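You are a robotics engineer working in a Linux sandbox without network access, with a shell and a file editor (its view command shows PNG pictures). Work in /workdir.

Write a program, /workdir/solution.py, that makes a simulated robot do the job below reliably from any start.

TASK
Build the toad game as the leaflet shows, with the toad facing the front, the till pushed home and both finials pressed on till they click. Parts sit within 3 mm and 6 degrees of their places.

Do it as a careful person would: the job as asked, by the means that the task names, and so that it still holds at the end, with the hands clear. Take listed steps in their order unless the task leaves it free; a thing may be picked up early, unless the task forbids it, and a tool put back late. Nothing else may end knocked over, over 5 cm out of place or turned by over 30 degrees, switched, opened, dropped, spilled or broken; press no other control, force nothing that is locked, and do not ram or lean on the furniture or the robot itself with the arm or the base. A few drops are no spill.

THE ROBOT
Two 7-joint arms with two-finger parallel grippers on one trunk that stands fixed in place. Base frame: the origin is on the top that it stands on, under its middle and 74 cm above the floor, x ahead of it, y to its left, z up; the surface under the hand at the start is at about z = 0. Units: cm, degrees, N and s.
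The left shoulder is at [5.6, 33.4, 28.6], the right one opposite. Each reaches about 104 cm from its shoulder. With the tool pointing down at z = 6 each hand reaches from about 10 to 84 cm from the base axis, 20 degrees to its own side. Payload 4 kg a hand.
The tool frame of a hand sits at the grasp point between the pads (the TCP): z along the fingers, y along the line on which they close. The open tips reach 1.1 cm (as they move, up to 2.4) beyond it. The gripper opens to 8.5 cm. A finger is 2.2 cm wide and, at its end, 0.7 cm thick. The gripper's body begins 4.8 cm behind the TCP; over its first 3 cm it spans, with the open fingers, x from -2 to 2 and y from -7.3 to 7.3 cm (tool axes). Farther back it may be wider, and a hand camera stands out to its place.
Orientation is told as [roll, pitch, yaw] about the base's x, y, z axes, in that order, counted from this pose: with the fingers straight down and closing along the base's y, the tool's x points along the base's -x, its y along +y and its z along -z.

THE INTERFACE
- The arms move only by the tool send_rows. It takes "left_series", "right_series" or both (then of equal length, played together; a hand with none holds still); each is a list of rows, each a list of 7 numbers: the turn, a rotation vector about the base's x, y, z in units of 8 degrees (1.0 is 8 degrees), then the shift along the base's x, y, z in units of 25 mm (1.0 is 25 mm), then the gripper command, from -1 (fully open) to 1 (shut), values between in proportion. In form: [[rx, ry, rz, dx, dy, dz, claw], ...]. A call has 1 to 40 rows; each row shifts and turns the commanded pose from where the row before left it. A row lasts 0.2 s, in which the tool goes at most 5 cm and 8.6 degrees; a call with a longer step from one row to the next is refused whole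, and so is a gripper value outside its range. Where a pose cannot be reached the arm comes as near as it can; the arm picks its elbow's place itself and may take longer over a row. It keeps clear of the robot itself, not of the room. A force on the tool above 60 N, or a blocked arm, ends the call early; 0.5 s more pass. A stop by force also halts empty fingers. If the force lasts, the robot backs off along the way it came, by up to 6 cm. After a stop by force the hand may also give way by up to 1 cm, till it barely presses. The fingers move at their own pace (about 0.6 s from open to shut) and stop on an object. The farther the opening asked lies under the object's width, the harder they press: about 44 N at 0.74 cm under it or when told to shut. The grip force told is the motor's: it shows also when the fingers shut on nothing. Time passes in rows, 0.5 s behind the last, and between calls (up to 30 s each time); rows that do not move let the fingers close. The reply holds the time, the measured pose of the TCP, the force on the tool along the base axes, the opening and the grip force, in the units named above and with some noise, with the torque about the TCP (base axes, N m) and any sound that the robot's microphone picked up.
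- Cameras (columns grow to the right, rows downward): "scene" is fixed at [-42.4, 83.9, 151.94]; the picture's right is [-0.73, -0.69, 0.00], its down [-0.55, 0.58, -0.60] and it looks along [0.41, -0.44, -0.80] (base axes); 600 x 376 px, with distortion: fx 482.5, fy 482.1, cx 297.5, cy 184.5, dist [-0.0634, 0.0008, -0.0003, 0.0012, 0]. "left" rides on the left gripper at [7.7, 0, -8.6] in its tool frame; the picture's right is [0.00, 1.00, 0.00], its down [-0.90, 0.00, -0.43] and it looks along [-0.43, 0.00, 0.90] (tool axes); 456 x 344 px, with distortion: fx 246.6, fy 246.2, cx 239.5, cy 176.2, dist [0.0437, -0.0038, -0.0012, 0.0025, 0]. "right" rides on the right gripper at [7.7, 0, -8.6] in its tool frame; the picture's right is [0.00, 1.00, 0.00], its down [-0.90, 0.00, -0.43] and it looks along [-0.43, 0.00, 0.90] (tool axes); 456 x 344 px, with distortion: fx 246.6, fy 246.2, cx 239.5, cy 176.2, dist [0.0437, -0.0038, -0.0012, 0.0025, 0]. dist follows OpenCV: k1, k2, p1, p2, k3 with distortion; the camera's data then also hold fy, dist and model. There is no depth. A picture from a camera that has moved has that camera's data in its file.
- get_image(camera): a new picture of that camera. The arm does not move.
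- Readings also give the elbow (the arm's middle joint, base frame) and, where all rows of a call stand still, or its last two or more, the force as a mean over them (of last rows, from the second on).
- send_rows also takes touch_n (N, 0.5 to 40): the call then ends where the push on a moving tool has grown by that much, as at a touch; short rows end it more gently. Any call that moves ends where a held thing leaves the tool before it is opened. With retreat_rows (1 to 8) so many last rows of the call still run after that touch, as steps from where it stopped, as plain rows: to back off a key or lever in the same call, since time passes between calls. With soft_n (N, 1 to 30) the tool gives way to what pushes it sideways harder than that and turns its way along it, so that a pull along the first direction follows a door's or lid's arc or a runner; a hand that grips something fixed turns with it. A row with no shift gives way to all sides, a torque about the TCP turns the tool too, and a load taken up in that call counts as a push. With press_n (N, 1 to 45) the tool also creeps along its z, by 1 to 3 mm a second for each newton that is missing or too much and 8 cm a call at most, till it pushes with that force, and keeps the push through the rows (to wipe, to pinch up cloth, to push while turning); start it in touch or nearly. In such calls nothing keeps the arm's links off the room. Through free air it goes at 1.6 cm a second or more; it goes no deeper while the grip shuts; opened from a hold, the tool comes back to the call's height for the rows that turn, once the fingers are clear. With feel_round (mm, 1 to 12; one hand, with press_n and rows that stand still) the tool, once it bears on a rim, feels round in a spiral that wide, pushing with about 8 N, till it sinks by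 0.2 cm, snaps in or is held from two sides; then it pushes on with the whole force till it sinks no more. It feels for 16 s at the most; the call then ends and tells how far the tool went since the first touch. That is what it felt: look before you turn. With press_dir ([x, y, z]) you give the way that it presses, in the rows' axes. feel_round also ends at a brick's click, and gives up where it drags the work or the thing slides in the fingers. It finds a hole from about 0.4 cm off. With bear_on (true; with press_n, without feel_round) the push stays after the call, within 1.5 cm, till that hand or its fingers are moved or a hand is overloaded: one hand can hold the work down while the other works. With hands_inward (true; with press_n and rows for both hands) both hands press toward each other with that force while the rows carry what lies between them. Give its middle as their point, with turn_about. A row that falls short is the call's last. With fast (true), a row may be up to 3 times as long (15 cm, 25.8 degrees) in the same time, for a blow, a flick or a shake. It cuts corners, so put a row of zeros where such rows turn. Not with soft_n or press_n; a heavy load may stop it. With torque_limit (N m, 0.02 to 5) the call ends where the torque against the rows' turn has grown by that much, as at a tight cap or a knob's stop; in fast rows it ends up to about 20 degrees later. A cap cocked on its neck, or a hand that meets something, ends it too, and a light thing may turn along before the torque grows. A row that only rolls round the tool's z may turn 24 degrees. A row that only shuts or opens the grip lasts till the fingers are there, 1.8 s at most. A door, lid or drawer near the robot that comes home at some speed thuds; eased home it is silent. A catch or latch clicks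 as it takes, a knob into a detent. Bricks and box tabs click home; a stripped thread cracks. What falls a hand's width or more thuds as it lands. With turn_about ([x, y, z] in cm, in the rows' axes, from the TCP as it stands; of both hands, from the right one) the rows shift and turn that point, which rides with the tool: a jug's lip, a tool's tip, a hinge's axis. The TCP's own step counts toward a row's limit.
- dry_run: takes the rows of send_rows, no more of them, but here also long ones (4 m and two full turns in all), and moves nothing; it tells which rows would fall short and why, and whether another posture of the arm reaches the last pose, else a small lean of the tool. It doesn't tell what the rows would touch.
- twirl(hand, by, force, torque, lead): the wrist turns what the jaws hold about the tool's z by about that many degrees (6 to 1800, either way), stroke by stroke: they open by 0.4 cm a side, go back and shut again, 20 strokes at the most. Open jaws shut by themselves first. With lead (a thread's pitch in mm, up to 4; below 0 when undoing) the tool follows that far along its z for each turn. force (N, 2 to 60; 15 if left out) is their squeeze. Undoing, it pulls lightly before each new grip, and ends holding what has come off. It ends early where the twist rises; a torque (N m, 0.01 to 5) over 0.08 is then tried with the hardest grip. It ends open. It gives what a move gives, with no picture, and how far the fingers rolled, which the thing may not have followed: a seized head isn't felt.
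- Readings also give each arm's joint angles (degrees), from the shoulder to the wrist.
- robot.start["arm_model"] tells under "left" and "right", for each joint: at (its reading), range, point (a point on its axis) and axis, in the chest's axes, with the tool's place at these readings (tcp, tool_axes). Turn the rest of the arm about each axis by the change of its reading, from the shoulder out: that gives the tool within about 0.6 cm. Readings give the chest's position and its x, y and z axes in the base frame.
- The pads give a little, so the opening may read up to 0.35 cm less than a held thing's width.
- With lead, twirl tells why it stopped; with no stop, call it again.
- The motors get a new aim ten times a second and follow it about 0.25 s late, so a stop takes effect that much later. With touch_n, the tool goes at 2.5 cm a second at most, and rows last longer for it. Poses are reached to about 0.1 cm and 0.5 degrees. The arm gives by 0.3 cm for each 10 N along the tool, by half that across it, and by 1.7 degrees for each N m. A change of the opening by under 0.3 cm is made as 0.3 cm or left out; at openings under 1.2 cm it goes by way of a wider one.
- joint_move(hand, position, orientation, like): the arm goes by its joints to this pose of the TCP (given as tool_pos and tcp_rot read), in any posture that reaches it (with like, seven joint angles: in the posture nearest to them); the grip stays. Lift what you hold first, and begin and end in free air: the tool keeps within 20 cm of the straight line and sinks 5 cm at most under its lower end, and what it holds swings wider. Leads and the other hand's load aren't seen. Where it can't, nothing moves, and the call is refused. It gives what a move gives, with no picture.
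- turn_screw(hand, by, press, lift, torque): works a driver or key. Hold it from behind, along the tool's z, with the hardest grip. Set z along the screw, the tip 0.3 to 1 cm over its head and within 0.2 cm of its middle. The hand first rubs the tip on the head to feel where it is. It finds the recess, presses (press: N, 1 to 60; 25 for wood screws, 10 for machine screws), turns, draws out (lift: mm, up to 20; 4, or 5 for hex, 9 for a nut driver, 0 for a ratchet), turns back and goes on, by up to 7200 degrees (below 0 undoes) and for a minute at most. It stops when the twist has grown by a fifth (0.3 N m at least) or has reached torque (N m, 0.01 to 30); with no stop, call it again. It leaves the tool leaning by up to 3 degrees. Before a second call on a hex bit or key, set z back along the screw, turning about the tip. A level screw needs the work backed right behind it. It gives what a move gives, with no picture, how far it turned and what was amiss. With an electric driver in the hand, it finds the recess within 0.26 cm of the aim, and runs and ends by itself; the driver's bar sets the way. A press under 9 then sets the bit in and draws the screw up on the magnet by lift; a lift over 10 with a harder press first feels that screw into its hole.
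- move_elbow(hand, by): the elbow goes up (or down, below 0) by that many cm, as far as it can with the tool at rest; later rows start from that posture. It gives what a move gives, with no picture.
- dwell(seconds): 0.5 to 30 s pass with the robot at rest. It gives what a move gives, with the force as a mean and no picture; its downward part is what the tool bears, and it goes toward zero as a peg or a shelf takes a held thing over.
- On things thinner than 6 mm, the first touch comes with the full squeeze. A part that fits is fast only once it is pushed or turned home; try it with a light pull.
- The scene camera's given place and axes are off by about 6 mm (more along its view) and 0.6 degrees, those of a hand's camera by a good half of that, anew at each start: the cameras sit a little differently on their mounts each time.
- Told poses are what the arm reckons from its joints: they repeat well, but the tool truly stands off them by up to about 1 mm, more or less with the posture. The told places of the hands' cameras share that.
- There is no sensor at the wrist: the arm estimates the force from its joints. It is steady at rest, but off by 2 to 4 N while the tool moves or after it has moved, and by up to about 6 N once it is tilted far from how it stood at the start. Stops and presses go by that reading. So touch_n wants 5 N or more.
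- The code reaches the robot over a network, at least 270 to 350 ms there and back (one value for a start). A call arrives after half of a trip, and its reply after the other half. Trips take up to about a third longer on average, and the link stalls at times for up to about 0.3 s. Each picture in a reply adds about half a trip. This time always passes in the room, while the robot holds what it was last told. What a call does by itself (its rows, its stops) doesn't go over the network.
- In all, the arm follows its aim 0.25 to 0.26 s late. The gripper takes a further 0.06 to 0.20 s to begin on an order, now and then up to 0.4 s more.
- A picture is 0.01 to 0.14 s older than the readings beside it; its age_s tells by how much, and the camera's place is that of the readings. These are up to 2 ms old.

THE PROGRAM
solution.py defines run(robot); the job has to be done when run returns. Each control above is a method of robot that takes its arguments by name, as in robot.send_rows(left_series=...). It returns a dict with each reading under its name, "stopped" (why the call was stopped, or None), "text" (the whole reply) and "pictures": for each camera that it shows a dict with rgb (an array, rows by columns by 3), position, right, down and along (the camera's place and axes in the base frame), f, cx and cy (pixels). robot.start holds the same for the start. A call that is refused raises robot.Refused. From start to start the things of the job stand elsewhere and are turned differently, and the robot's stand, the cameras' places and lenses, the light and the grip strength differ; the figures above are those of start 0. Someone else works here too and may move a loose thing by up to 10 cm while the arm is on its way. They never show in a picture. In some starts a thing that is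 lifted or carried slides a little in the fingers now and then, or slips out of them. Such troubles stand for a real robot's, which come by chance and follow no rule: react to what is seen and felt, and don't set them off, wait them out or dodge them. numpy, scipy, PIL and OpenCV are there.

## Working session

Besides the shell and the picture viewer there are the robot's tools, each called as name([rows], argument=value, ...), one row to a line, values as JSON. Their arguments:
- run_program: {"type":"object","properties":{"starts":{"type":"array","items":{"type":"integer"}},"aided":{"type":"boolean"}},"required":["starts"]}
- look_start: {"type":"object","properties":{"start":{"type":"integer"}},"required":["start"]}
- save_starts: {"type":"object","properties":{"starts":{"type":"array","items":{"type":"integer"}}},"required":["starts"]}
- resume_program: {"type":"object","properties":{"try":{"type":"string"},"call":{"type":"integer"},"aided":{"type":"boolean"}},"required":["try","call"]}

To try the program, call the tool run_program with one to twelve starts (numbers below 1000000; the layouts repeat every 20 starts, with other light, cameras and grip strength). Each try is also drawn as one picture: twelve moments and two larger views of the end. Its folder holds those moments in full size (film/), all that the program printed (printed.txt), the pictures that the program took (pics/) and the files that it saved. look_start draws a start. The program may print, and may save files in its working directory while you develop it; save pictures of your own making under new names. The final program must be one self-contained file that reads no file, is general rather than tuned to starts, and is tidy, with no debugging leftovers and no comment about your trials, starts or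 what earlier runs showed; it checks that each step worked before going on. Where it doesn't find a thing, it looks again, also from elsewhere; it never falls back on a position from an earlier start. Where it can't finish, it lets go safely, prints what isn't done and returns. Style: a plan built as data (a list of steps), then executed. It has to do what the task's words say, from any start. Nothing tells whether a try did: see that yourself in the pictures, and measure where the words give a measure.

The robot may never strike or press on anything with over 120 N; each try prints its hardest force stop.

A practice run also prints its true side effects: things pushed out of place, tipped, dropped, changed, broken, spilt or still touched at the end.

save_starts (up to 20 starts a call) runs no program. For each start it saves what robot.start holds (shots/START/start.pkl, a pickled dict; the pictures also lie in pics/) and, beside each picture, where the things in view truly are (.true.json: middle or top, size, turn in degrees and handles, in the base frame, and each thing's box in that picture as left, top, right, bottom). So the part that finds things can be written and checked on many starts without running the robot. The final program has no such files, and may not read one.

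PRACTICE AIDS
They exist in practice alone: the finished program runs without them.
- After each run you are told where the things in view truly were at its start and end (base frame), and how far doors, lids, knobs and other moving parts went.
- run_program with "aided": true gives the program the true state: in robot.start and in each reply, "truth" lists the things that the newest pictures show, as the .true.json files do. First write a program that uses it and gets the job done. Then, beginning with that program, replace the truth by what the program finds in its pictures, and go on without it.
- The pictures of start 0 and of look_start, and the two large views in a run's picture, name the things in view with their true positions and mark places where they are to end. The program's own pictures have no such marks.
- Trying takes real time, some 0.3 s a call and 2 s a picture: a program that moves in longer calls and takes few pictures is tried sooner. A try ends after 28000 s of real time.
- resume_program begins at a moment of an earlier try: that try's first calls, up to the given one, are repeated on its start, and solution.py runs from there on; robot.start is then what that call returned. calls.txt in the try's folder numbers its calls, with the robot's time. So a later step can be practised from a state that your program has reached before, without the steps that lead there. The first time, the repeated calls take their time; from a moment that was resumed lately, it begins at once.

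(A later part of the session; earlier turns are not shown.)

View /workdir/tmp/a.png

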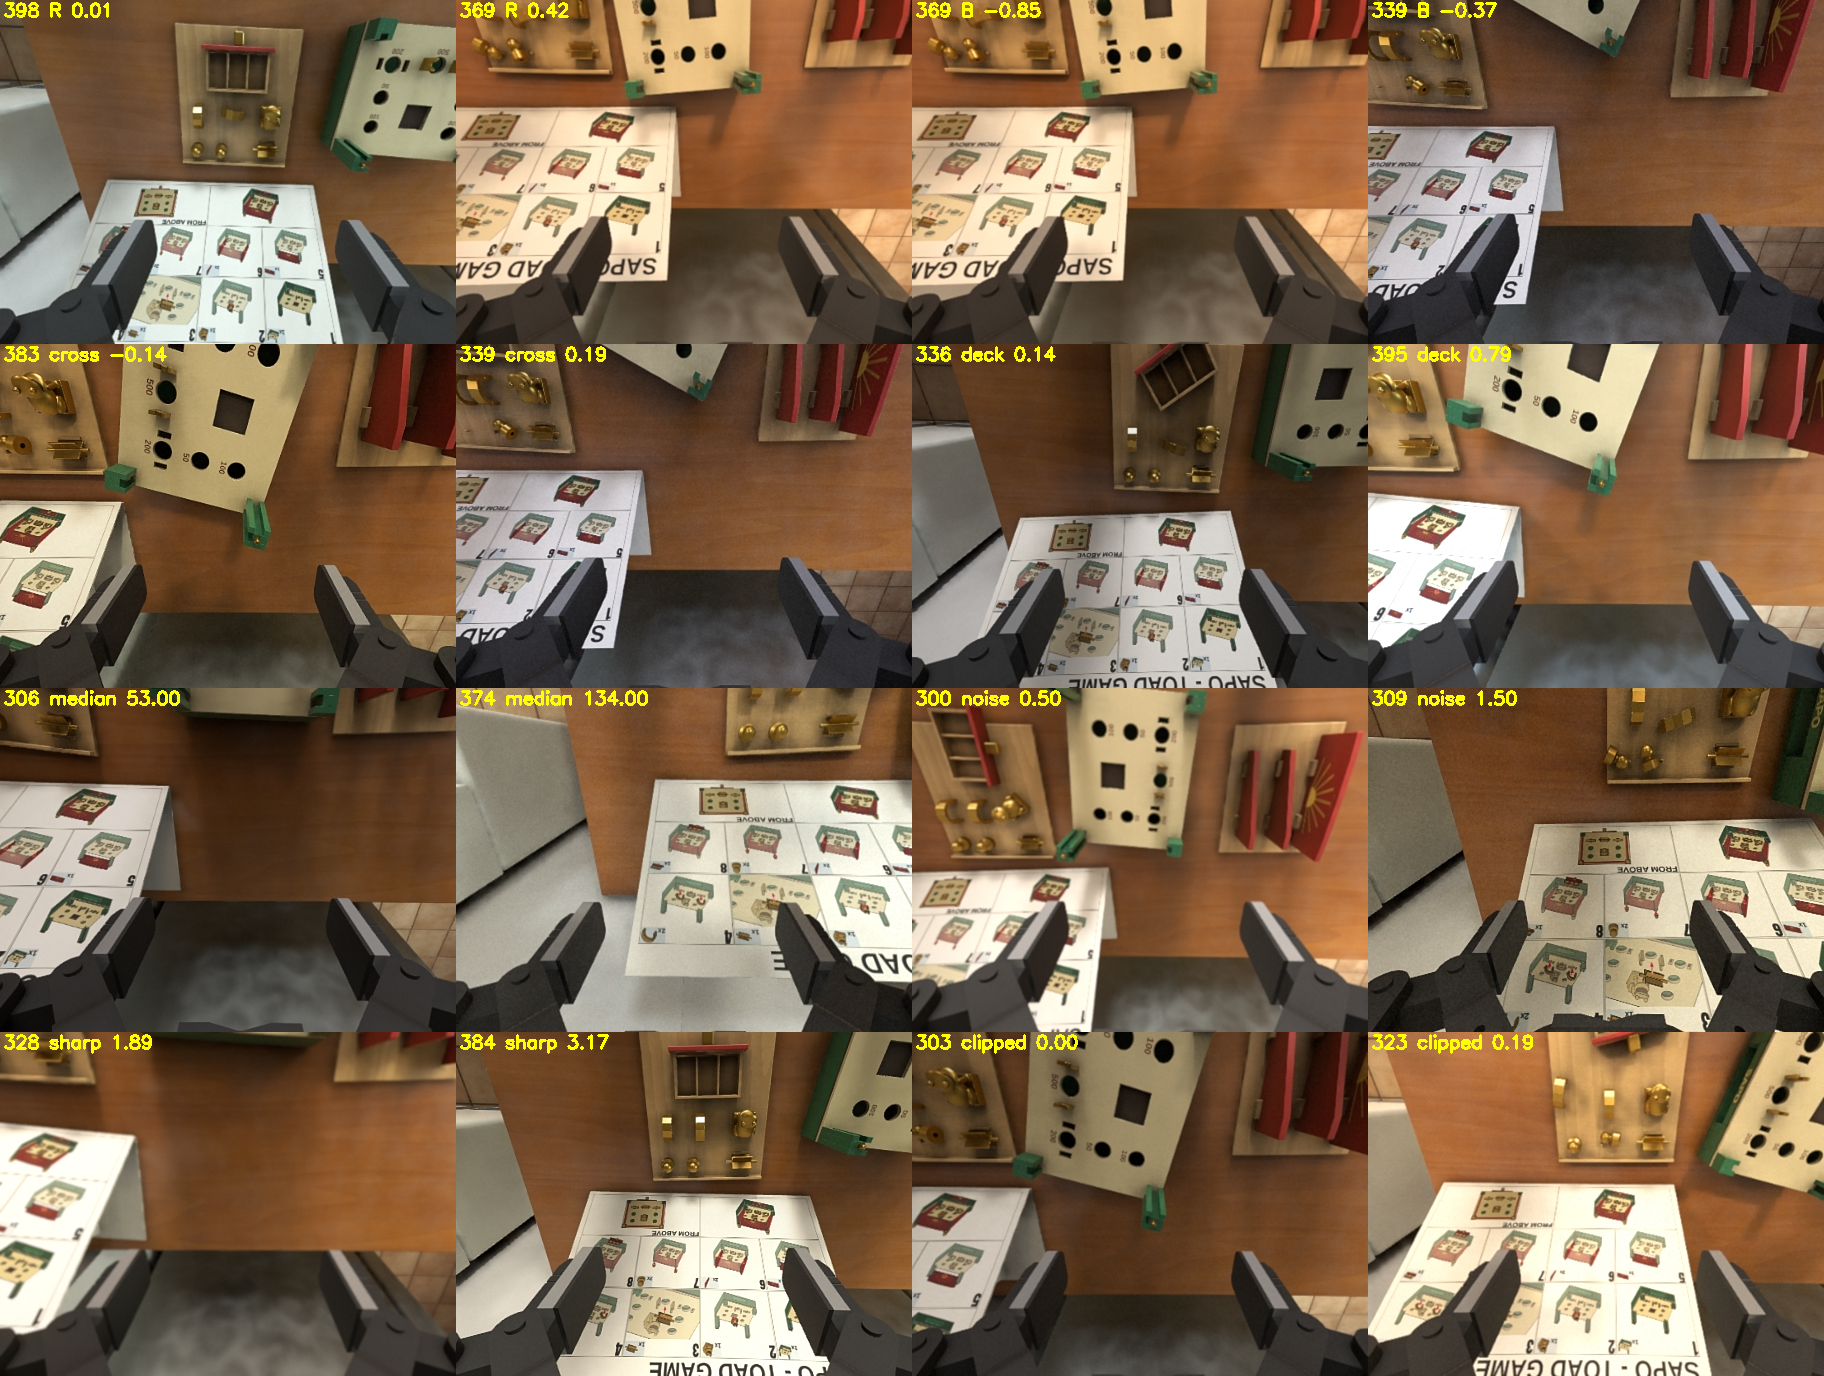

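```bash
cd /workdir && awk -F'#' '$1>=370 && $1<=412' runs/040_start221/log.txt | cut -c1-250
```

```text
371#183 r transit<dev_transit 14 [32.98 -50.04 35.98] e [0.02 0.04 0.02] 0.4 F [-0 -1 -3] g 8.52 q [-23 1 9 96 -0 83 33] 
374#184 l transit<dev_transit 13 [37.52 39.57 13.98] e [0.06 0.07 0.07] 0.5 F [3 2 0] g 8.52 q [-8 16 4 124 -1 40 13] 
374#185 LOOK 36 l pick_up<dev_pick 
374#185    gone side wall False [0.36 0.76] 
374#185    measure back wall refine<confirm [0.01 -0.03 0.00 0.00 0.00 -0.09 0.00 0.00] sup 0.59
376#186 l set_fingers<pick_up 1 [37.51 39.54 14.01] e [0.04 0.06 0.00] 0.3 F [2 1 -0] g 2.4 
378#187 l close_in<pick_up 2 [37.51 39.70 12.17] e [0.07 -0.10 -0.05] 0.4 F [-1 1 -1] g 2.4 
380#188 l close_in<pick_up 2 [37.61 39.63 12.17] e [-0.03 -0.03 -0.05] 0.3 F [-0 0 -1] g 2.4 
383#189 l feel<pick_up 13 [37.56 39.62 6.02] e [0.02 -0.02 0.03] 0.3 F [0 0 0] g 2.4 
385#190 l set_fingers<pick_up 1 [37.56 39.63 6.04] e [0.01 -0.02 -0.01] 0.4 F [0 0 0] g 0.8 
386#191 l pick_up<dev_pick 4 [37.60 39.60 8.52] e [-0.04 0.02 0.02] 0.3 F [-0 2 -2] g 0.8 
388#192 l pick_up<dev_pick 4 [37.54 39.56 13.61] e [0.04 0.05 -0.08] 0.3 F [-0 1 -0] g 0.8 
388#193 LOOK 37 l deliver<advance true-est [0.54 0.10 2.31] tilt 0/0.3 yaw 0.0/-0.3
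388#193    held back wall moved [0.09 0.00 0.07] [0.0 -10.1 0.0] sup 0.56 true-est [0.49 0.08 2.21] tilt 0/10.2 yaw 0.0/-0.2
395#194 l transit<dev_transit 29 [33.28 18.94 26.01] e [-0.01 -0.09 -0.01] 0.4 F [1 -1 -0] g 0.8 q [2 11 -25 105 -1 73 150] 
396#195 l transit<dev_transit 1 [33.30 18.91 24.42] e [-0.03 -0.06 0.02] 0.3 F [1 -1 1] g 0.8 q [2 12 -25 107 0 70 150] 
396#196 LOOK 38 l sight<slide_down true-est [0.36 -0.17 2.22] tilt 10/0.2 yaw -176.0/-176.5
396#196    measure cabinet track_cabinet<sight [-0.22 0.18 0.00 0.00 0.00 0.16 0.00 0.00] sup 0.80
396#196    held back wall moved [0.00 0.00 0.02] [-0.0 -0.1 0.0] sup 0.67 true-est [0.26 -0.22 2.16] tilt 10/0.1 yaw -176.0/-176.4
399#197 l feel<thread 5 [33.11 19.03 22.41] e [-0.07 -0.02 -0.35] 0.2 F [1 -2 1] g 0.8 TOUCH
400#198 l feel<thread 1 [33.06 19.07 22.42] e [-0.02 -0.06 -0.36] 0.1 F [0 -1 -0] g 0.8 TOUCH
400#199 LOOK 39 l sight<thread true-est [0.30 -0.24 2.29] tilt 10/0.1 yaw -176.0/-176.5
400#199    measure cabinet track_cabinet<sight [-0.00 0.01 0.00 0.00 0.00 -0.01 0.00 0.00] sup 0.83
400#199    held back wall moved [-0.03 0.00 -0.02] [-0.0 -0.3 0.0] sup 0.66 true-est [0.26 -0.25 2.24] tilt 10/0.2 yaw -176.0/-176.4
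402#200 l thread<<genexpr> 1 [33.40 19.05 21.91] e [-0.39 -0.02 -0.54] 0.1 F [6 2 10] g 0.8 
402#200 SAY back wall: the left hand didn't get where it was sent
402#201 LOOK 40 l deliver<advance true-est [0.42 -0.21 2.51] tilt 15/0.1 yaw -176.0/-176.5
402#201    held back wall moved [0.14 0.00 -0.42] [0.0 -9.8 0.0] sup 0.71 true-est [0.21 -0.22 2.86] tilt 15/9.9 yaw -176.0/-176.5
409#202 l transit<dev_transit 28 [39.23 19.53 27.40] e [0.33 -0.10 0.60] 0.4 F [-2 1 -2] g 0.8 q [12 -2 -19 118 14 47 -43] 
410#203 l transit<dev_transit 1 [39.54 19.33 24.62] e [0.02 0.10 -0.04] 0.3 F [1 0 -1] g 0.8 q [13 2 -20 121 19 43 -48] 
410#204 LOOK 41 l sight<slide_down true-est [0.39 0.15 2.91] tilt 25/0.3 yaw 4.0/3.6
410#204    measure cabinet track_cabinet<sight [0.12 0.01 0.00 0.00 0.00 0.08 0.00 0.00] sup 0.85
410#204    held back wall moved [-0.06 -0.00 0.02] [-0.0 0.3 0.0] sup 0.54 true-est [0.47 0.20 2.87] tilt 25/0.3 yaw 4.0/3.8
```

```bash
cd /workdir; ls; ls src; wc -l src/*; cat build.py; cat src/z_dev.py
```

```text
build.py
cases.py
chk.py
dev.py
e1.py
e2.py
e3.py
e4.py
ed.py
ex1.py
exp_small.py
geo.py
lg.sh
lib0.py
lib1.py
lib2.py
m1.py
m2.py
m3.py
m4.py
m5.py
m6.py
m7.py
m8.py
m9.py
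mk.py
mk_test.py
pics
runs
shots
solution.py
src
src_014
src_016
src_017
src_018
src_018pre
src_019
src_021
src_022
src_023
src_028
src_039
start0
t1.py
t10.py
t100.py
t101.py
t102.py
t103.py
t104.py
t105.py
t106.py
t107.py
t108.py
t109.py
t11.py
t110.py
t111.py
t112.py
t113.py
t114.py
t115.py
t116.py
t117.py
t118.py
t119.py
t12.py
t120.py
t121.py
t13.py
t14.py
t15.py
t16.py
t17.py
t18.py
t19.py
t2.py
t20.py
t21.py
t22.py
t23.py
t24.py
t25.py
t26.py
t27.py
t3.py
t30.py
t31.py
t32.py
t33.py
t34.py
t35.py
t36.py
t37.py
t38.py
t39.py
t4.py
t40.py
t41.py
t42.py
t43.py
t44.py
t45.py
t5.py
t50.py
t51.py
t52.py
t53.py
t6.py
t60.py
t61.py
t62.py
t63.py
t64.py
t7.py
t70.py
t71.py
t72.py
t73.py
t74.py
t75.py
t76.py
t77.py
t78.py
t8.py
t80.py
t81.py
t82.py
t83.py
t84.py
t85.py
t86.py
t87.py
t88.py
t89.py
t9.py
t90.py
t91.py
t92.py
t93.py
t94.py
t95.py
t96.py
t97.py
t98.py
t99.py
t_kin.py
tmp
viz.py
a_base.py
b_shape.py
c2_parts.py
c_models.py
d_view.py
e_scene.py
k_kin.py
l_arm.py
m_plan.py
n_job.py
o_build.py
z_dev.py
    94 src/a_base.py
   153 src/b_shape.py
   185 src/c2_parts.py
    71 src/c_models.py
   407 src/d_view.py
   296 src/e_scene.py
    72 src/k_kin.py
   166 src/l_arm.py
   276 src/m_plan.py
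   188 src/n_job.py
   513 src/o_build.py
   169 src/z_dev.py
  2590 total
import sys,glob,os
files=sorted(glob.glob('/workdir/src/*.py'))
if 'final' in sys.argv: files=[f for f in files if 'z_dev' not in f]
files.sort(key=lambda f:os.path.basename(f).replace('c2_','c_z'))
text='\n\n\n'.join(open(f).read().strip('\n') for f in files)+'\n'
compile(text,'solution.py','exec'); open('/workdir/solution.py','w').write(text); print(len(text.split('\n')),'lines')
# ======================= DEV ONLY =======================
import pickle, time, traceback, sys
DEV = dict(n=0, truth=[], clock=0, calls=0, text='')
LOG = open('log.txt', 'w', buffering=1)
class Budget(BaseException): pass
def fmt(v, d=2): return '[' + ' '.join(f'{x:.{d}f}' for x in np.ravel(v)) + ']'
def caller(k=2):
    f = sys._getframe(k); names = []
    while f and len(names) < 2:
        if f.f_code.co_name not in ('play', 'glide', 'go', 'move', 'wrapped', '<listcomp>', '<lambda>', 'dev_play', 'dev_look', 'dev_measure', 'settle', 'fit'): names.append(f.f_code.co_name)
        f = f.f_back
    return '<'.join(names)
def log(*a): _print(f"{DEV['clock']:.0f}#{DEV['calls']}", *a, file=LOG)
_print = print
def print(*a): log('SAY', *a); _print(f"{DEV['clock']:.0f}", *a)
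class Spy:
    def __init__(s, r): s.r = r; s.start = r.start; s.Refused = r.Refused; DEV['keys'] = set(r.start); DEV['t0'] = r.start['clock']
    def __getattr__(s, n):
        def f(**k):
            DEV['calls'] += 1
            if DEV['clock'] - DEV['t0'] > MAX_CLOCK or DEV['n'] > MAX_LOOKS: raise Budget()
            if n == 'joint_move': log('try JM', k['hand'], fmt(k['position'], 0))
            d = getattr(s.r, n)(**k); DEV['clock'] = d.get('clock', DEV['clock']); DEV['reply'] = d; DEV['text'] = d.get('text', '')
            if n == 'get_image': DEV['truth'] = d.get('truth', [])
            if n == 'joint_move': log('JOINT_MOVE', k['hand'], fmt(k['position'], 0), fmt(k.get('like', []), 0), fmt(d[k['hand'] + '_joint angles'], 0))
            return d
        return f
MAX_CLOCK, MAX_LOOKS = 1800, 260
_play, _look, _measure, _run = Arm.play, Arm.look, measure, run
def dev_play(s, poses, **o):
    try: ok = _play(s, poses, **o)
    finally:
        extra = [l[:160] for l in DEV['text'].split('\n') if l.split(':')[0] not in DEV['keys'] and 'joints allow' not in l and 'mean force' not in l and 'changed by as much' not in l and l.strip()]
        log(s.side[0], caller(), len(poses), *[f'{k}={v}' for k, v in o.items() if k != 'touch_n'], fmt(s.tool[:3, 3]), 'e', fmt((poses[-1] - s.tool)[:3, 3]), f'{apart(s.tool, poses[-1])[1]:.1f}', 'F', fmt(s.force, 0), 'g', s.gap,
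            *(['q', fmt(s.angles, 0)] if 'transit' in caller() else []), 'TOUCH' if s.stopped and 'changed by' in s.stopped else '', *extra)
    return ok
def truth_of(s):
    t = [t for t in DEV['truth'] if s.part and s.part.kind.name in t['name'].replace('toad game', '')]
    if not t: return ''
    t = min(t, key=lambda t: length(s.part.middle - t['centre']))
    return f"true-est {fmt(s.tool[:3, :3].T @ (t['centre'] - s.part.middle))} tilt {t['tilt']}/{slope(s.part.pose[:3, 2]):.1f} yaw {t['yaw']}/{heading(s.part.pose[:3, 0]):.1f}"
def dev_look(s):
    v = _look(s); DEV['n'] += 1; v.number = DEV['n']; p = DEV['reply']['pictures'][s.side]; B = DEV['builder']
    pickle.dump(dict(picture=p, reading=s.tool, side=s.side, gap=s.gap, mount=s.camera.mount, error=s.camera.error, cream=s.camera.cream, truth=DEV['truth'], where=caller(), calls=DEV['calls'],
                     things=[(t.kind.name, t.pose) for t in [*B.scene.furnishing.values(), *B.scene.loose]], fitted=[(n, t.kind.name, t.seat) for n, t in B.scene.fitted.items()],
                     held=s.part and (s.part.kind.name, s.grip.tool, s.grip.width)), open(f"v{DEV['n']:03d}.pkl", 'wb'))
    log('LOOK', DEV['n'], s.side[0], caller(), truth_of(s))
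    return v
def dev_measure(sightings, *a, **k):
    f = _measure(sightings, *a, **k); DEV['found'] = f; shape = sightings[0].shape
    name = [n for n, kind in {**FURNISHING, **KINDS}.items() if kind.shape is shape][0]
    if not any(n in caller() for n in ('follow', 'guess', 'gone')): log('   measure', name, caller(), fmt(f.values[:15] if len(f.values) > 6 else f.values), f'sup {f.support:.2f}')
    return f
Arm.play, Arm.look, measure = dev_play, dev_look, dev_measure
def wrap(cls, name, say):
    old = getattr(cls, name)
    def wrapped(s, *a, **k):
        t = time.process_time(); r = old(s, *a, **k); m = say(s, a, r)
        if m is not None: log('  ', name, m, f'({time.process_time() - t:.1f}s)' if time.process_time() - t > 1 else '')
        return r
    setattr(cls, name, wrapped)
def spied(f):
    def g(shape, view, held, pads, blockers):
        t = time.process_time(); r = f(shape, view, held, pads, blockers); DEV['held'] = (r[1], time.process_time() - t); return r
    return g
follow_wall, follow_till = spied(follow_wall), spied(follow_till)
_track = Workshop.track_part
def dev_track(s, arm, *a, **k):
    g = arm.grip.tool
    try: _track(s, arm, *a, **k)
    finally:
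        m = arm.part.shape.middle
        log('   held', arm.part.kind.name, 'moved', fmt(apply(inv(arm.grip.tool), m) - apply(inv(g), m)), fmt(rotvec(inv(arm.grip.tool) @ g), 1), f"sup {DEV['held'][0]:.2f}", truth_of(arm))
Workshop.track_part = dev_track
def save_state(s, a, r):
    sc = s.scene
    pickle.dump(dict(arms={m.side: (m.offset, m.camera.mount, m.camera.error, m.camera.cream, m.parked) for m in s.arms},
                     things=[(t.kind.name, t.pose) for t in [*sc.furnishing.values(), *sc.loose]], fitted=[(n, t.kind.name, t.seat) for n, t in sc.fitted.items()]), open(f"state{DEV['calls']}.pkl", 'wb'))
    return f'======== {a[0].name} {a[0].name in sc.fitted}'
wrap(Builder, 'advance', save_state)
RESUME = None
ONLY = []
if ONLY: PLAN[:] = [s for s in PLAN if s.name in ONLY]
def restore(s):
    d = pickle.load(open(RESUME, 'rb')); sc = s.scene
    for m in s.arms:
        m.offset, m.camera.mount, m.camera.error, m.camera.cream, m.parked = d['arms'][m.side]; m.read(s.robot.start)
    for k, T in d['things']:
        if k in FURNISHING: sc.furnishing[k] = Thing(FURNISHING[k], T)
        else: sc.loose.append(Thing(KINDS[k], T))
    sc.fitted = {n: Fitted(KINDS[k], T, sc.furnishing['cabinet']) for n, k, T in d['fitted']}
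    sc.fitted[d['fitted'][-1][0]].fast = not [p for p in PLAN if p.name == d['fitted'][-1][0]][0].finish
    s.surveyed = True
if RESUME: Workshop.survey = restore
wrap(Scene, 'offsets', lambda s, a, r: ' '.join(f'{k}{fmt(v)}' for k, v in r.items()))
_pick = Builder.pick_up
def dev_pick(s, c):
    log('PICK', c.part.kind.name, c.arm.side, 'g', [i for i, g in enumerate(c.part.kind.grips) if g is c.grip], c.grip.width, 'rough' * c.grip.rough, f'cost {c.cost:.1f} open {c.source.opening:.1f}', fmt(c.part.middle, 1), 'level' * c.part.level, f'lean {slope(-(c.source.pose @ c.grip.tool)[:3, 2]):.0f}')
    _pick(s, c)
    if c.part.kind.name == 'toad' and DEV.get('flip'):
        log('DROP flip', DEV['flip']); c.arm.grip = c.arm.grip._replace(tool=turn(Z, DEV.pop('flip')) @ c.arm.grip.tool)
Builder.pick_up = dev_pick
wrap(Planner, 'dragging', lambda s, a, r: f'DROP drag {r and (r.arm.side, fmt(r.way[0][:3, 3], 1), fmt(r.way[-1][:3, 3], 1), round(apart(r.way[0], r.way[-1])[1]))}')
wrap(Planner, 'salvage', lambda s, a, r: f'DROP salvage {r and (r.arm.side, round(r.cost, 1))}')
wrap(Builder, 'short_by', lambda s, a, r: f'{r.mean():.2f} {r.min():.2f} {r.max():.2f}')
wrap(Scene, 'gone', lambda s, a, r: f'{a[0].kind.name} {r} {fmt(s.agreement(*a)[1:3])}' if r or s.agreement(*a).share < .4 and s.agreement(*a).seen > .5 else None)
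wrap(Scene, 'find_parts', lambda s, a, r: ' '.join(f'{p.kind.name}{fmt(p.middle, 1)}/{slope(p.pose[:3, 2]):.0f}' for p in s.loose))
wrap(Scene, 'find_furnishing', lambda s, a, r: f'{a[0].name} {r and fmt(s.furnishing[a[0].name].middle, 1)}')
_explore = Workshop.explore
def dev_explore(s, point, *a, **k):
    known = [p for p in s.scene.loose if not p.lost]; n = DEV['n']; t = time.process_time()
    _explore(s, point, *a, **k)
    if k.get('thorough'):
        log('EXPLORED views', n + 1, DEV['n'], f'{time.process_time() - t:.0f}s')
        for p in s.scene.loose:
            if p not in known:
                T = [t for t in DEV['truth'] if p.kind.name in t['name'].replace('toad game', '')]
                log('FOUND', p.kind.name, fmt(p.middle, 1), f'tilt {slope(p.pose[:3, 2]):.0f}', 'level' * p.level, 'true', [(t['centre'], t['tilt'], t['yaw']) for t in sorted(T, key=lambda t: length(p.middle - t['centre']))[:1]])
Workshop.explore = dev_explore
DROPS = {}
_transit = Workshop.transit
def dev_transit(s, arm, goal):
    name = arm.part and arm.part.kind.name
    if DROPS.get(name) and caller() .split('<')[0] in ('set_in', 'slide_down', 'slide_in'):
        share = DROPS[name].pop(0)
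        if isinstance(share, str):
            sc = s.scene; rng = DEV['rng']; obs = sc.bodies(arm.part) + [Body(STAND, SAME)]; game = [Body(a, sc.cabinet @ b) for a, b in sc.game()]; best = None
            for _ in range(4000):
                q = apply(sc.cabinet, np.r_[rng.uniform(-1, 1, 2) * ((15, 13) if share == 'side' else (8.5, 6.5)), 0]); g = sc.ground(q)
                if (g == DECK) != (share == 'deck') or arm.outward * q[1] < -15: continue
                if share == 'deck' and np.abs(apply(inv(sc.cabinet), q)[0]) < 5 and apply(inv(sc.cabinet), q)[1] < 3.5: continue
                h = rng.uniform(0.4, 2.5 if share == 'side' else 7)
                R = turn(turn(Z, rng.uniform(0, 360))[:3, 0], rng.uniform(0, 50)) @ turn(Z, rng.uniform(0, 360)) @ DOWN
                P = shift(q[0], q[1], g + h) @ resting(arm.part.shape, R @ inv(arm.grip.tool)); T = P @ arm.grip.tool
                c = clearance([Body(arm.part.shape, P)], game, 1)
                if c < 0.3 or share == 'side' and c > 0.6 or clearance([Body(arm.part.shape, P)], obs, 1) < 0.3: continue
                if room([shift(0, 0, l) @ T for l in (0, 3, 6, 10)], arm.gap + 1, obs) < 0.35 or arm.strain(T) > 3 or arm.strain(raised(T, 26)) > 3: continue
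                if not best or h < best[0]: best = h, T
                if share == 'side' or h < 3: break
            if best:
                _transit(s, arm, best[1]); part = arm.part; log('DROP', share, name, fmt(apply(inv(sc.cabinet), part.middle), 1)); arm.part = None; arm.set_fingers(arm.gap + 1.0); part.lost = True
                arm.move(12 * Z, 1.5)
                raise Setback('dev drop')
        elif share is not None:
            path, _ = arm.swing(goal); h = s.crossing_height(arm, path)
            if share: 
                path = [raised(p, h) for p in path]; arm.play(between(arm.sent, path[0], 3.5) + path[:max(1, int(share * len(path)))])
            log('DROP', name, fmt(arm.part.middle, 1)); part = arm.part; arm.part = None; arm.set_fingers(arm.gap + 1.0); part.lost = True
            raise Setback('dev drop')
    _transit(s, arm, goal)
Workshop.transit = dev_transit
_init = Workshop.__init__
def dev_init(s, robot):
    if RESUME: robot.start = {**robot.start, 'pictures': {c: robot.r.get_image(camera=c)['pictures'][c] for c in ('left', 'right')}}
    DEV['builder'] = s; _init(s, robot)
    if NEAR_TEST:
        DEV['rng'] = rng = np.random.default_rng(int(abs(robot.start['left_tool_pos'][0] * 1000 + robot.start['right_tool_pos'][1] * 100)))
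        DROPS[str(rng.choice(['toad', 'mill', 'bridge', 'bridge']))] = ['side']
        if WALL_TEST: DROPS.clear(); DROPS[str(rng.choice(['side wall', 'side wall', 'back wall', 'till']))] = ['side']
    if DROP_TEST:
        rng = np.random.default_rng(int(abs(robot.start['left_tool_pos'][0] * 1000 + robot.start['right_tool_pos'][1] * 100)))
        for n in DROP_TEST: DROPS.setdefault(str(rng.choice(n)), []).append(rng.choice([0, 0.01, 0.2, 0.4, 0.6]))
        DEV['flip'] = int(rng.choice([0, 0, 90, 180]))
DROP_TEST, NEAR_TEST, WALL_TEST = [], True, True
Workshop.__init__ = dev_init
def run(robot):
    try: _run(Spy(robot))
    except BaseException: print(traceback.format_exc()[-900:])
    log('END')
```

```bash
cd /workdir; diff -ru src_039 src | head -500
```

```text
diff -ru src_039/d_view.py src/d_view.py
--- src_039/d_view.py	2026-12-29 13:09:03.498925164 +0000
+++ src/d_view.py	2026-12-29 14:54:22.339434668 +0000
@@ -359,6 +359,29 @@
     return fit(max((fit(start, (5, 2.5)) for start in starts), key=merit)[0], (2.5, 1.5))
 
 
+def common_tones(views):
+    """The tones of the largest even areas in some views. Whatever the colour cast, the deck's is one of them."""
+    tones = np.vstack([view.tones[view.open > 0] for view in views]) - CREAM
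+    counts, edges, _ = np.histogram2d(*tones.T, bins=60, range=[(-0.9, 0.9)] * 2)
+    counts = cv2.GaussianBlur(counts, (0, 0), 1)
+    peaks = np.argwhere(counts == cv2.dilate(counts, np.ones((5, 5), np.uint8)))
+    return [CREAM + (edges[peak] + edges[peak + 1]) / 2 for peak in peaks[np.argsort(-counts[tuple(peaks.T)])[:8]]]
+
+
+def balance(views, cream):
+    """Takes a tone for the deck's in the views of one camera."""
+    for view in views:
+        view.camera.cream = cream
+        view.develop()
+
+
+def deck_tone(views, cabinet):
+    deck = apply(cabinet.pose, [[(x, y, DECK) for x in np.linspace(-4, 4, 9) for y in (-8, -2, -1, 0, 6, 7, 8)]])
+    tones = np.vstack([sample(view.tones, view.project(deck))[sample(view.open, view.project(deck)) > 0.99]
+                       for view in views])
+    return np.median(tones, axis=0) if len(tones) else CREAM
+
+
 def calibrate(camera, views, cabinet):
     """Finds a camera's mount error and colour cast, and the cabinet's pose. False if the views disagree.
 
@@ -374,19 +397,11 @@
     far = [Sighting(CABINET, view, partial(cabinet_pose, number), view.hand) for number, view in enumerate(views)]
     near = [Sighting(PADS, view, partial(pads_pose, view), ()) for view in views]
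     spreads = [1, 1, 0, 0, 0, 3] + [0.4] * 6 + [0.12] * 3 + [0.04] * 6 * len(views)
+    balance(views, deck_tone(views, cabinet))
     for sightings, reaches in (far, (9, 6, 3)), (far + near, (7, 5, 3, 2, 1.5)):
         found = measure(sightings, spreads, reaches)
         if found.support < 0.4:
             return False
         cabinet.pose, camera.error = nudged(cabinet, found.values), camera.error @ small_motion(found.values[6:12])
-        for view in views:
-            view.develop()
-    deck = apply(cabinet.pose, [[(x, y, DECK) for x in np.linspace(-4, 4, 9) for y in (-8, -2, -1, 0, 6, 7, 8)]])
-    tones = np.vstack([sample(view.tones, view.project(deck))[sample(view.open, view.project(deck)) > 0.99]
-                       for view in views])
-    camera.cream = np.median(tones, axis=0)
-    for view in views:
-        view.develop()
+        balance(views, deck_tone(views, cabinet))
     return True
-
-
diff -ru src_039/e_scene.py src/e_scene.py
--- src_039/e_scene.py	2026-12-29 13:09:03.499035964 +0000
+++ src/e_scene.py	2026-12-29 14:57:52.472698337 +0000
@@ -283,3 +283,14 @@
                 for pose, doubt in starts]
         thing.pose, found, doubt = max(fits, key=lambda fit: fit[1].support - fit[2])
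         return found.support - doubt
+
+
+def find_cast(views):
+    """Finds a camera's colour cast, as the one under which its views show the bare cabinet best."""
+    def merit(cream):
+        balance(views, cream)
+        scene = Scene()
+        score = scene.find_furnishing(FURNISHING["cabinet"], views)
+        return score and score * max(0, scene.refine(scene.furnishing["cabinet"], views) - 0.3)
+
+    balance(views, max([views[0].camera.cream, *common_tones(views)], key=merit))
diff -ru src_039/l_arm.py src/l_arm.py
--- src_039/l_arm.py	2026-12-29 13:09:03.499000924 +0000
+++ src/l_arm.py	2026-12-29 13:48:53.882775329 +0000
@@ -29,13 +29,13 @@
     """Moves a hand and keeps its latest readings.
 
     `tool` is the measured pose and `sent` the pose that the arm has been told to hold.
-    A part in the hand is `part`, held by `grip`.
+    A part in the hand is `part`, held by `grip`. `clicked` is set when a click is heard.
     """
 
     def __init__(self, robot, side):
         self.robot, self.side = robot, side
         self.outward = 1 if side == "left" else -1
-        self.opening, self.parked = OPEN, False
+        self.opening, self.parked, self.clicked = OPEN, False, False
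         self.part = self.grip = self.other = None
         self.offset = np.zeros(3)
         self.read(robot.start)
@@ -51,7 +51,8 @@
         self.angles, self.elbow = np.array(reply[f"{self.side}_joint angles"]), np.array(reply[f"{self.side}_elbow"])
         self.gap, self.force = reply[f"{self.side}_finger_gap"], np.array(reply[f"{self.side}_ft_force"])
         self.stopped, self.clock = reply["stopped"], reply["clock"]
-        self.heard = " ".join(line for line in reply["text"].splitlines() if line.startswith("heard"))
+        heard = " ".join(line for line in reply["text"].splitlines() if line.startswith("heard"))
+        self.clicked |= "snap" in heard or "click" in heard
         if sent is not None and not self.stopped and self.at(sent, 0.25, 0.7):
             self.sent = shift((self.tool - sent)[:3, 3] / 2) @ sent
         if self.part:
@@ -115,9 +116,7 @@
     def press(self, force, rows=3, **options):
         """Pushes along the tool, then lets the push off."""
         self.play([self.sent] * rows, press_n=force, **options)
-        heard = self.heard
         self.glide(self.sent @ shift(0, 0, -0.03 * force - 0.3), 1)
-        return heard
 
     def close_in(self, goal):
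         """Goes to a pose nearby as exactly as the arm can. It skips very small steps, hence the detours."""
diff -ru src_039/n_job.py src/n_job.py
--- src_039/n_job.py	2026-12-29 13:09:03.499055464 +0000
+++ src/n_job.py	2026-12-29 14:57:52.473274857 +0000
@@ -38,6 +38,7 @@
     def transit(self, arm, goal):
         """Takes a hand straight up, across and straight down to a pose."""
         path, posture = arm.swing(goal)
+        arm.parked = False
         height = self.crossing_height(arm, path)
         path = [raised(pose, height) for pose in path]
         easy = not arm.twisted()
@@ -81,7 +82,6 @@
     def give_turn(self, arm):
         """Clears the table's airspace for one arm."""
         self.park(arm.other)
-        arm.parked = False
 
     def view(self, arm, point, height, yaw):
         arm.opening = arm.opening if arm.part else OPEN
@@ -132,6 +132,8 @@
         for point in [known.middle if known else (32, 5), (32, 5), (32, -12), (32, 24)]:
             arm = self.looker(point)
             views += [self.view(arm, point, 38, yaw) for yaw in (-90, 180)]
+            if not self.surveyed:
+                find_cast([view for view in views if view.camera is arm.camera])
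             if self.scene.find_furnishing(FURNISHING["cabinet"], views):
                 self.scene.refine(self.scene.furnishing["cabinet"], views)
                 return
diff -ru src_039/o_build.py src/o_build.py
--- src_039/o_build.py	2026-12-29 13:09:03.499072354 +0000
+++ src/o_build.py	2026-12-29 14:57:52.473744377 +0000
@@ -6,6 +6,11 @@
     """The job can't be finished."""
 
 
+def as_closed(grip, meant, closed):
+    """A grip as it turns out where the fingers close a little off the pose that was meant."""
+    return grip._replace(tool=grip.tool @ shift(apply(inv(meant), closed[:3, 3]) * (1, 0, 1)))
+
+
 class Builder(Workshop):
     """Carries out the steps of a plan."""
 
@@ -15,7 +20,7 @@
         self.actions = {
             "set in": self.set_in, "slide down": self.slide_down, "slide in": self.slide_in,
             "check facing": self.check_facing, "press down": partial(self.press, forces=[12]),
-            "click on": partial(self.press, forces=[25, 45]), "push home": self.push_home}
+            "click on": self.click_on, "push home": self.push_home}
 
     def planner(self, part, step, cabinet=None):
         return Planner(self.scene, self.arms, part, step, self.scene.cabinet if cabinet is None else cabinet)
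@@ -24,6 +29,11 @@
     def holder(self):
         return next((arm for arm in self.arms if arm.part), None)
 
+    @property
+    def clicked(self):
+        """Whether a click has been heard since a part was last picked up."""
+        return any(arm.clicked for arm in self.arms)
+
     def undone(self):
         fitted = self.scene.fitted
         return [step for step in self.plan if step.name not in fitted or not fitted[step.name].fast]
@@ -36,6 +46,8 @@
             name = step.name if step else "last look"
             try:
                 if not self.surveyed:
+                    if tries:
+                        self.withdraw()
                     self.survey()
                 if any(thing.lost for thing in [*self.scene.loose, self.scene.furnishing["cabinet"]]):
                     self.regain()
@@ -164,7 +176,7 @@
         out, obstacles = way_out(tool), self.scene.bodies()
         back = next((back for back in (8, 10, 12, 15) if room([shift(back * out) @ tool], OPEN, obstacles) > 0.4), 18)
         self.give_turn(arm)
-        arm.opening = OPEN
+        arm.opening, arm.clicked, arm.other.clicked = OPEN, False, False
         self.transit(arm, shift(back * out) @ tool)
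         self.confirm(part, arm.look())
         tool = part.pose @ grip.tool
@@ -185,7 +197,7 @@
             arm.set_fingers(opening)
             arm.move(8 * out)
             raise Setback(f"the fingers didn't get hold of the {part.kind.name}")
-        arm.part, arm.grip = part, grip._replace(tool=grip.tool @ shift(apply(inv(tool), closed[:3, 3]) * (1, 0, 1)))
+        arm.part, arm.grip = part, as_closed(grip, tool, closed)
         arm.move(5 * Z, 1.5)
 
     def confirm(self, part, view):
@@ -256,18 +268,18 @@
         self.give_turn(giver)
         self.transit(giver, target.pose @ giver.grip.tool)
         part.pose = part.pose @ target.twin
-        taker.opening, taker.parked = OPEN, False
+        taker.opening = OPEN
         self.transit(taker, aside(taker, part.pose @ target.grip.tool))
         taker.go(part.pose @ target.grip.tool @ shift(0, 0, -8), 2)
-        seen, _ = settle(part, [taker.look()], (0.3, 0.3, 0.3, 3, 3, 3), hands([giver.tool], giver.gap))
-        tool = seen @ target.grip.tool
+        seen, found = settle(part, [taker.look()], (0.3, 0.3, 0.3, 3, 3, 3), hands([giver.tool], giver.gap))
+        tool = (seen if found.support > 0.65 else part.pose) @ target.grip.tool
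         taker.set_fingers(target.opening)
         taker.feel(tool, 0.5, TOUCH + 3)
         if taker.at(tool, 0.4):
             taker.set_fingers(SHUT)
         if taker.fits(target.grip):
             self.release(giver, giver.gap + 1.6)
-            taker.part, taker.grip = part, target.grip
+            taker.part, taker.grip = part, as_closed(target.grip, tool, taker.tool)
         idle = giver if taker.part else taker
         idle.set_fingers(max(idle.opening, target.opening))
         clear = aside(idle, idle.sent)
@@ -406,6 +418,14 @@
             self.doubted.add(step.name)
             raise Setback("it doesn't sit at the height of its seat")
 
+    def click_on(self, step):
+        """Presses a part on till it has clicked, which it may already have done as it was set in."""
+        for forces in (25, 45), (45,):
+            self.press(step, forces)
+            if self.clicked:
+                return
+        print(f"{step.name}: it sits at the height of its seat, but no click was heard")
+
     def press_top(self, part, top, forces):
         """Presses with the shut fingers, harder till the part clicks. A touch then tells how high it still stands."""
         tips = shift(apply(part.pose, top) + fingertip(SHUT) * Z)
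@@ -419,9 +439,9 @@
 
         found = height()
         for force in forces if found > -0.6 else []:
-            heard = arm.press(force, 6)
+            arm.press(force, 6)
             found = height()
-            if "snap" in heard or "click" in heard:
+            if self.clicked:
                 break
         arm.glide(shift(0, 0, 1.5) @ arm.sent, 1)
         arm.go(raised(arm.sent, OVER_GAME))
diff -ru src_039/z_dev.py src/z_dev.py
--- src_039/z_dev.py	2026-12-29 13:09:03.498977694 +0000
+++ src/z_dev.py	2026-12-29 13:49:47.305491410 +0000
@@ -161,7 +161,7 @@
         rng = np.random.default_rng(int(abs(robot.start['left_tool_pos'][0] * 1000 + robot.start['right_tool_pos'][1] * 100)))
         for n in DROP_TEST: DROPS.setdefault(str(rng.choice(n)), []).append(rng.choice([0, 0.01, 0.2, 0.4, 0.6]))
         DEV['flip'] = int(rng.choice([0, 0, 90, 180]))
-DROP_TEST, NEAR_TEST, WALL_TEST = [], True, False
+DROP_TEST, NEAR_TEST, WALL_TEST = [], True, True
 Workshop.__init__ = dev_init
 def run(robot):
     try: _run(Spy(robot))
```

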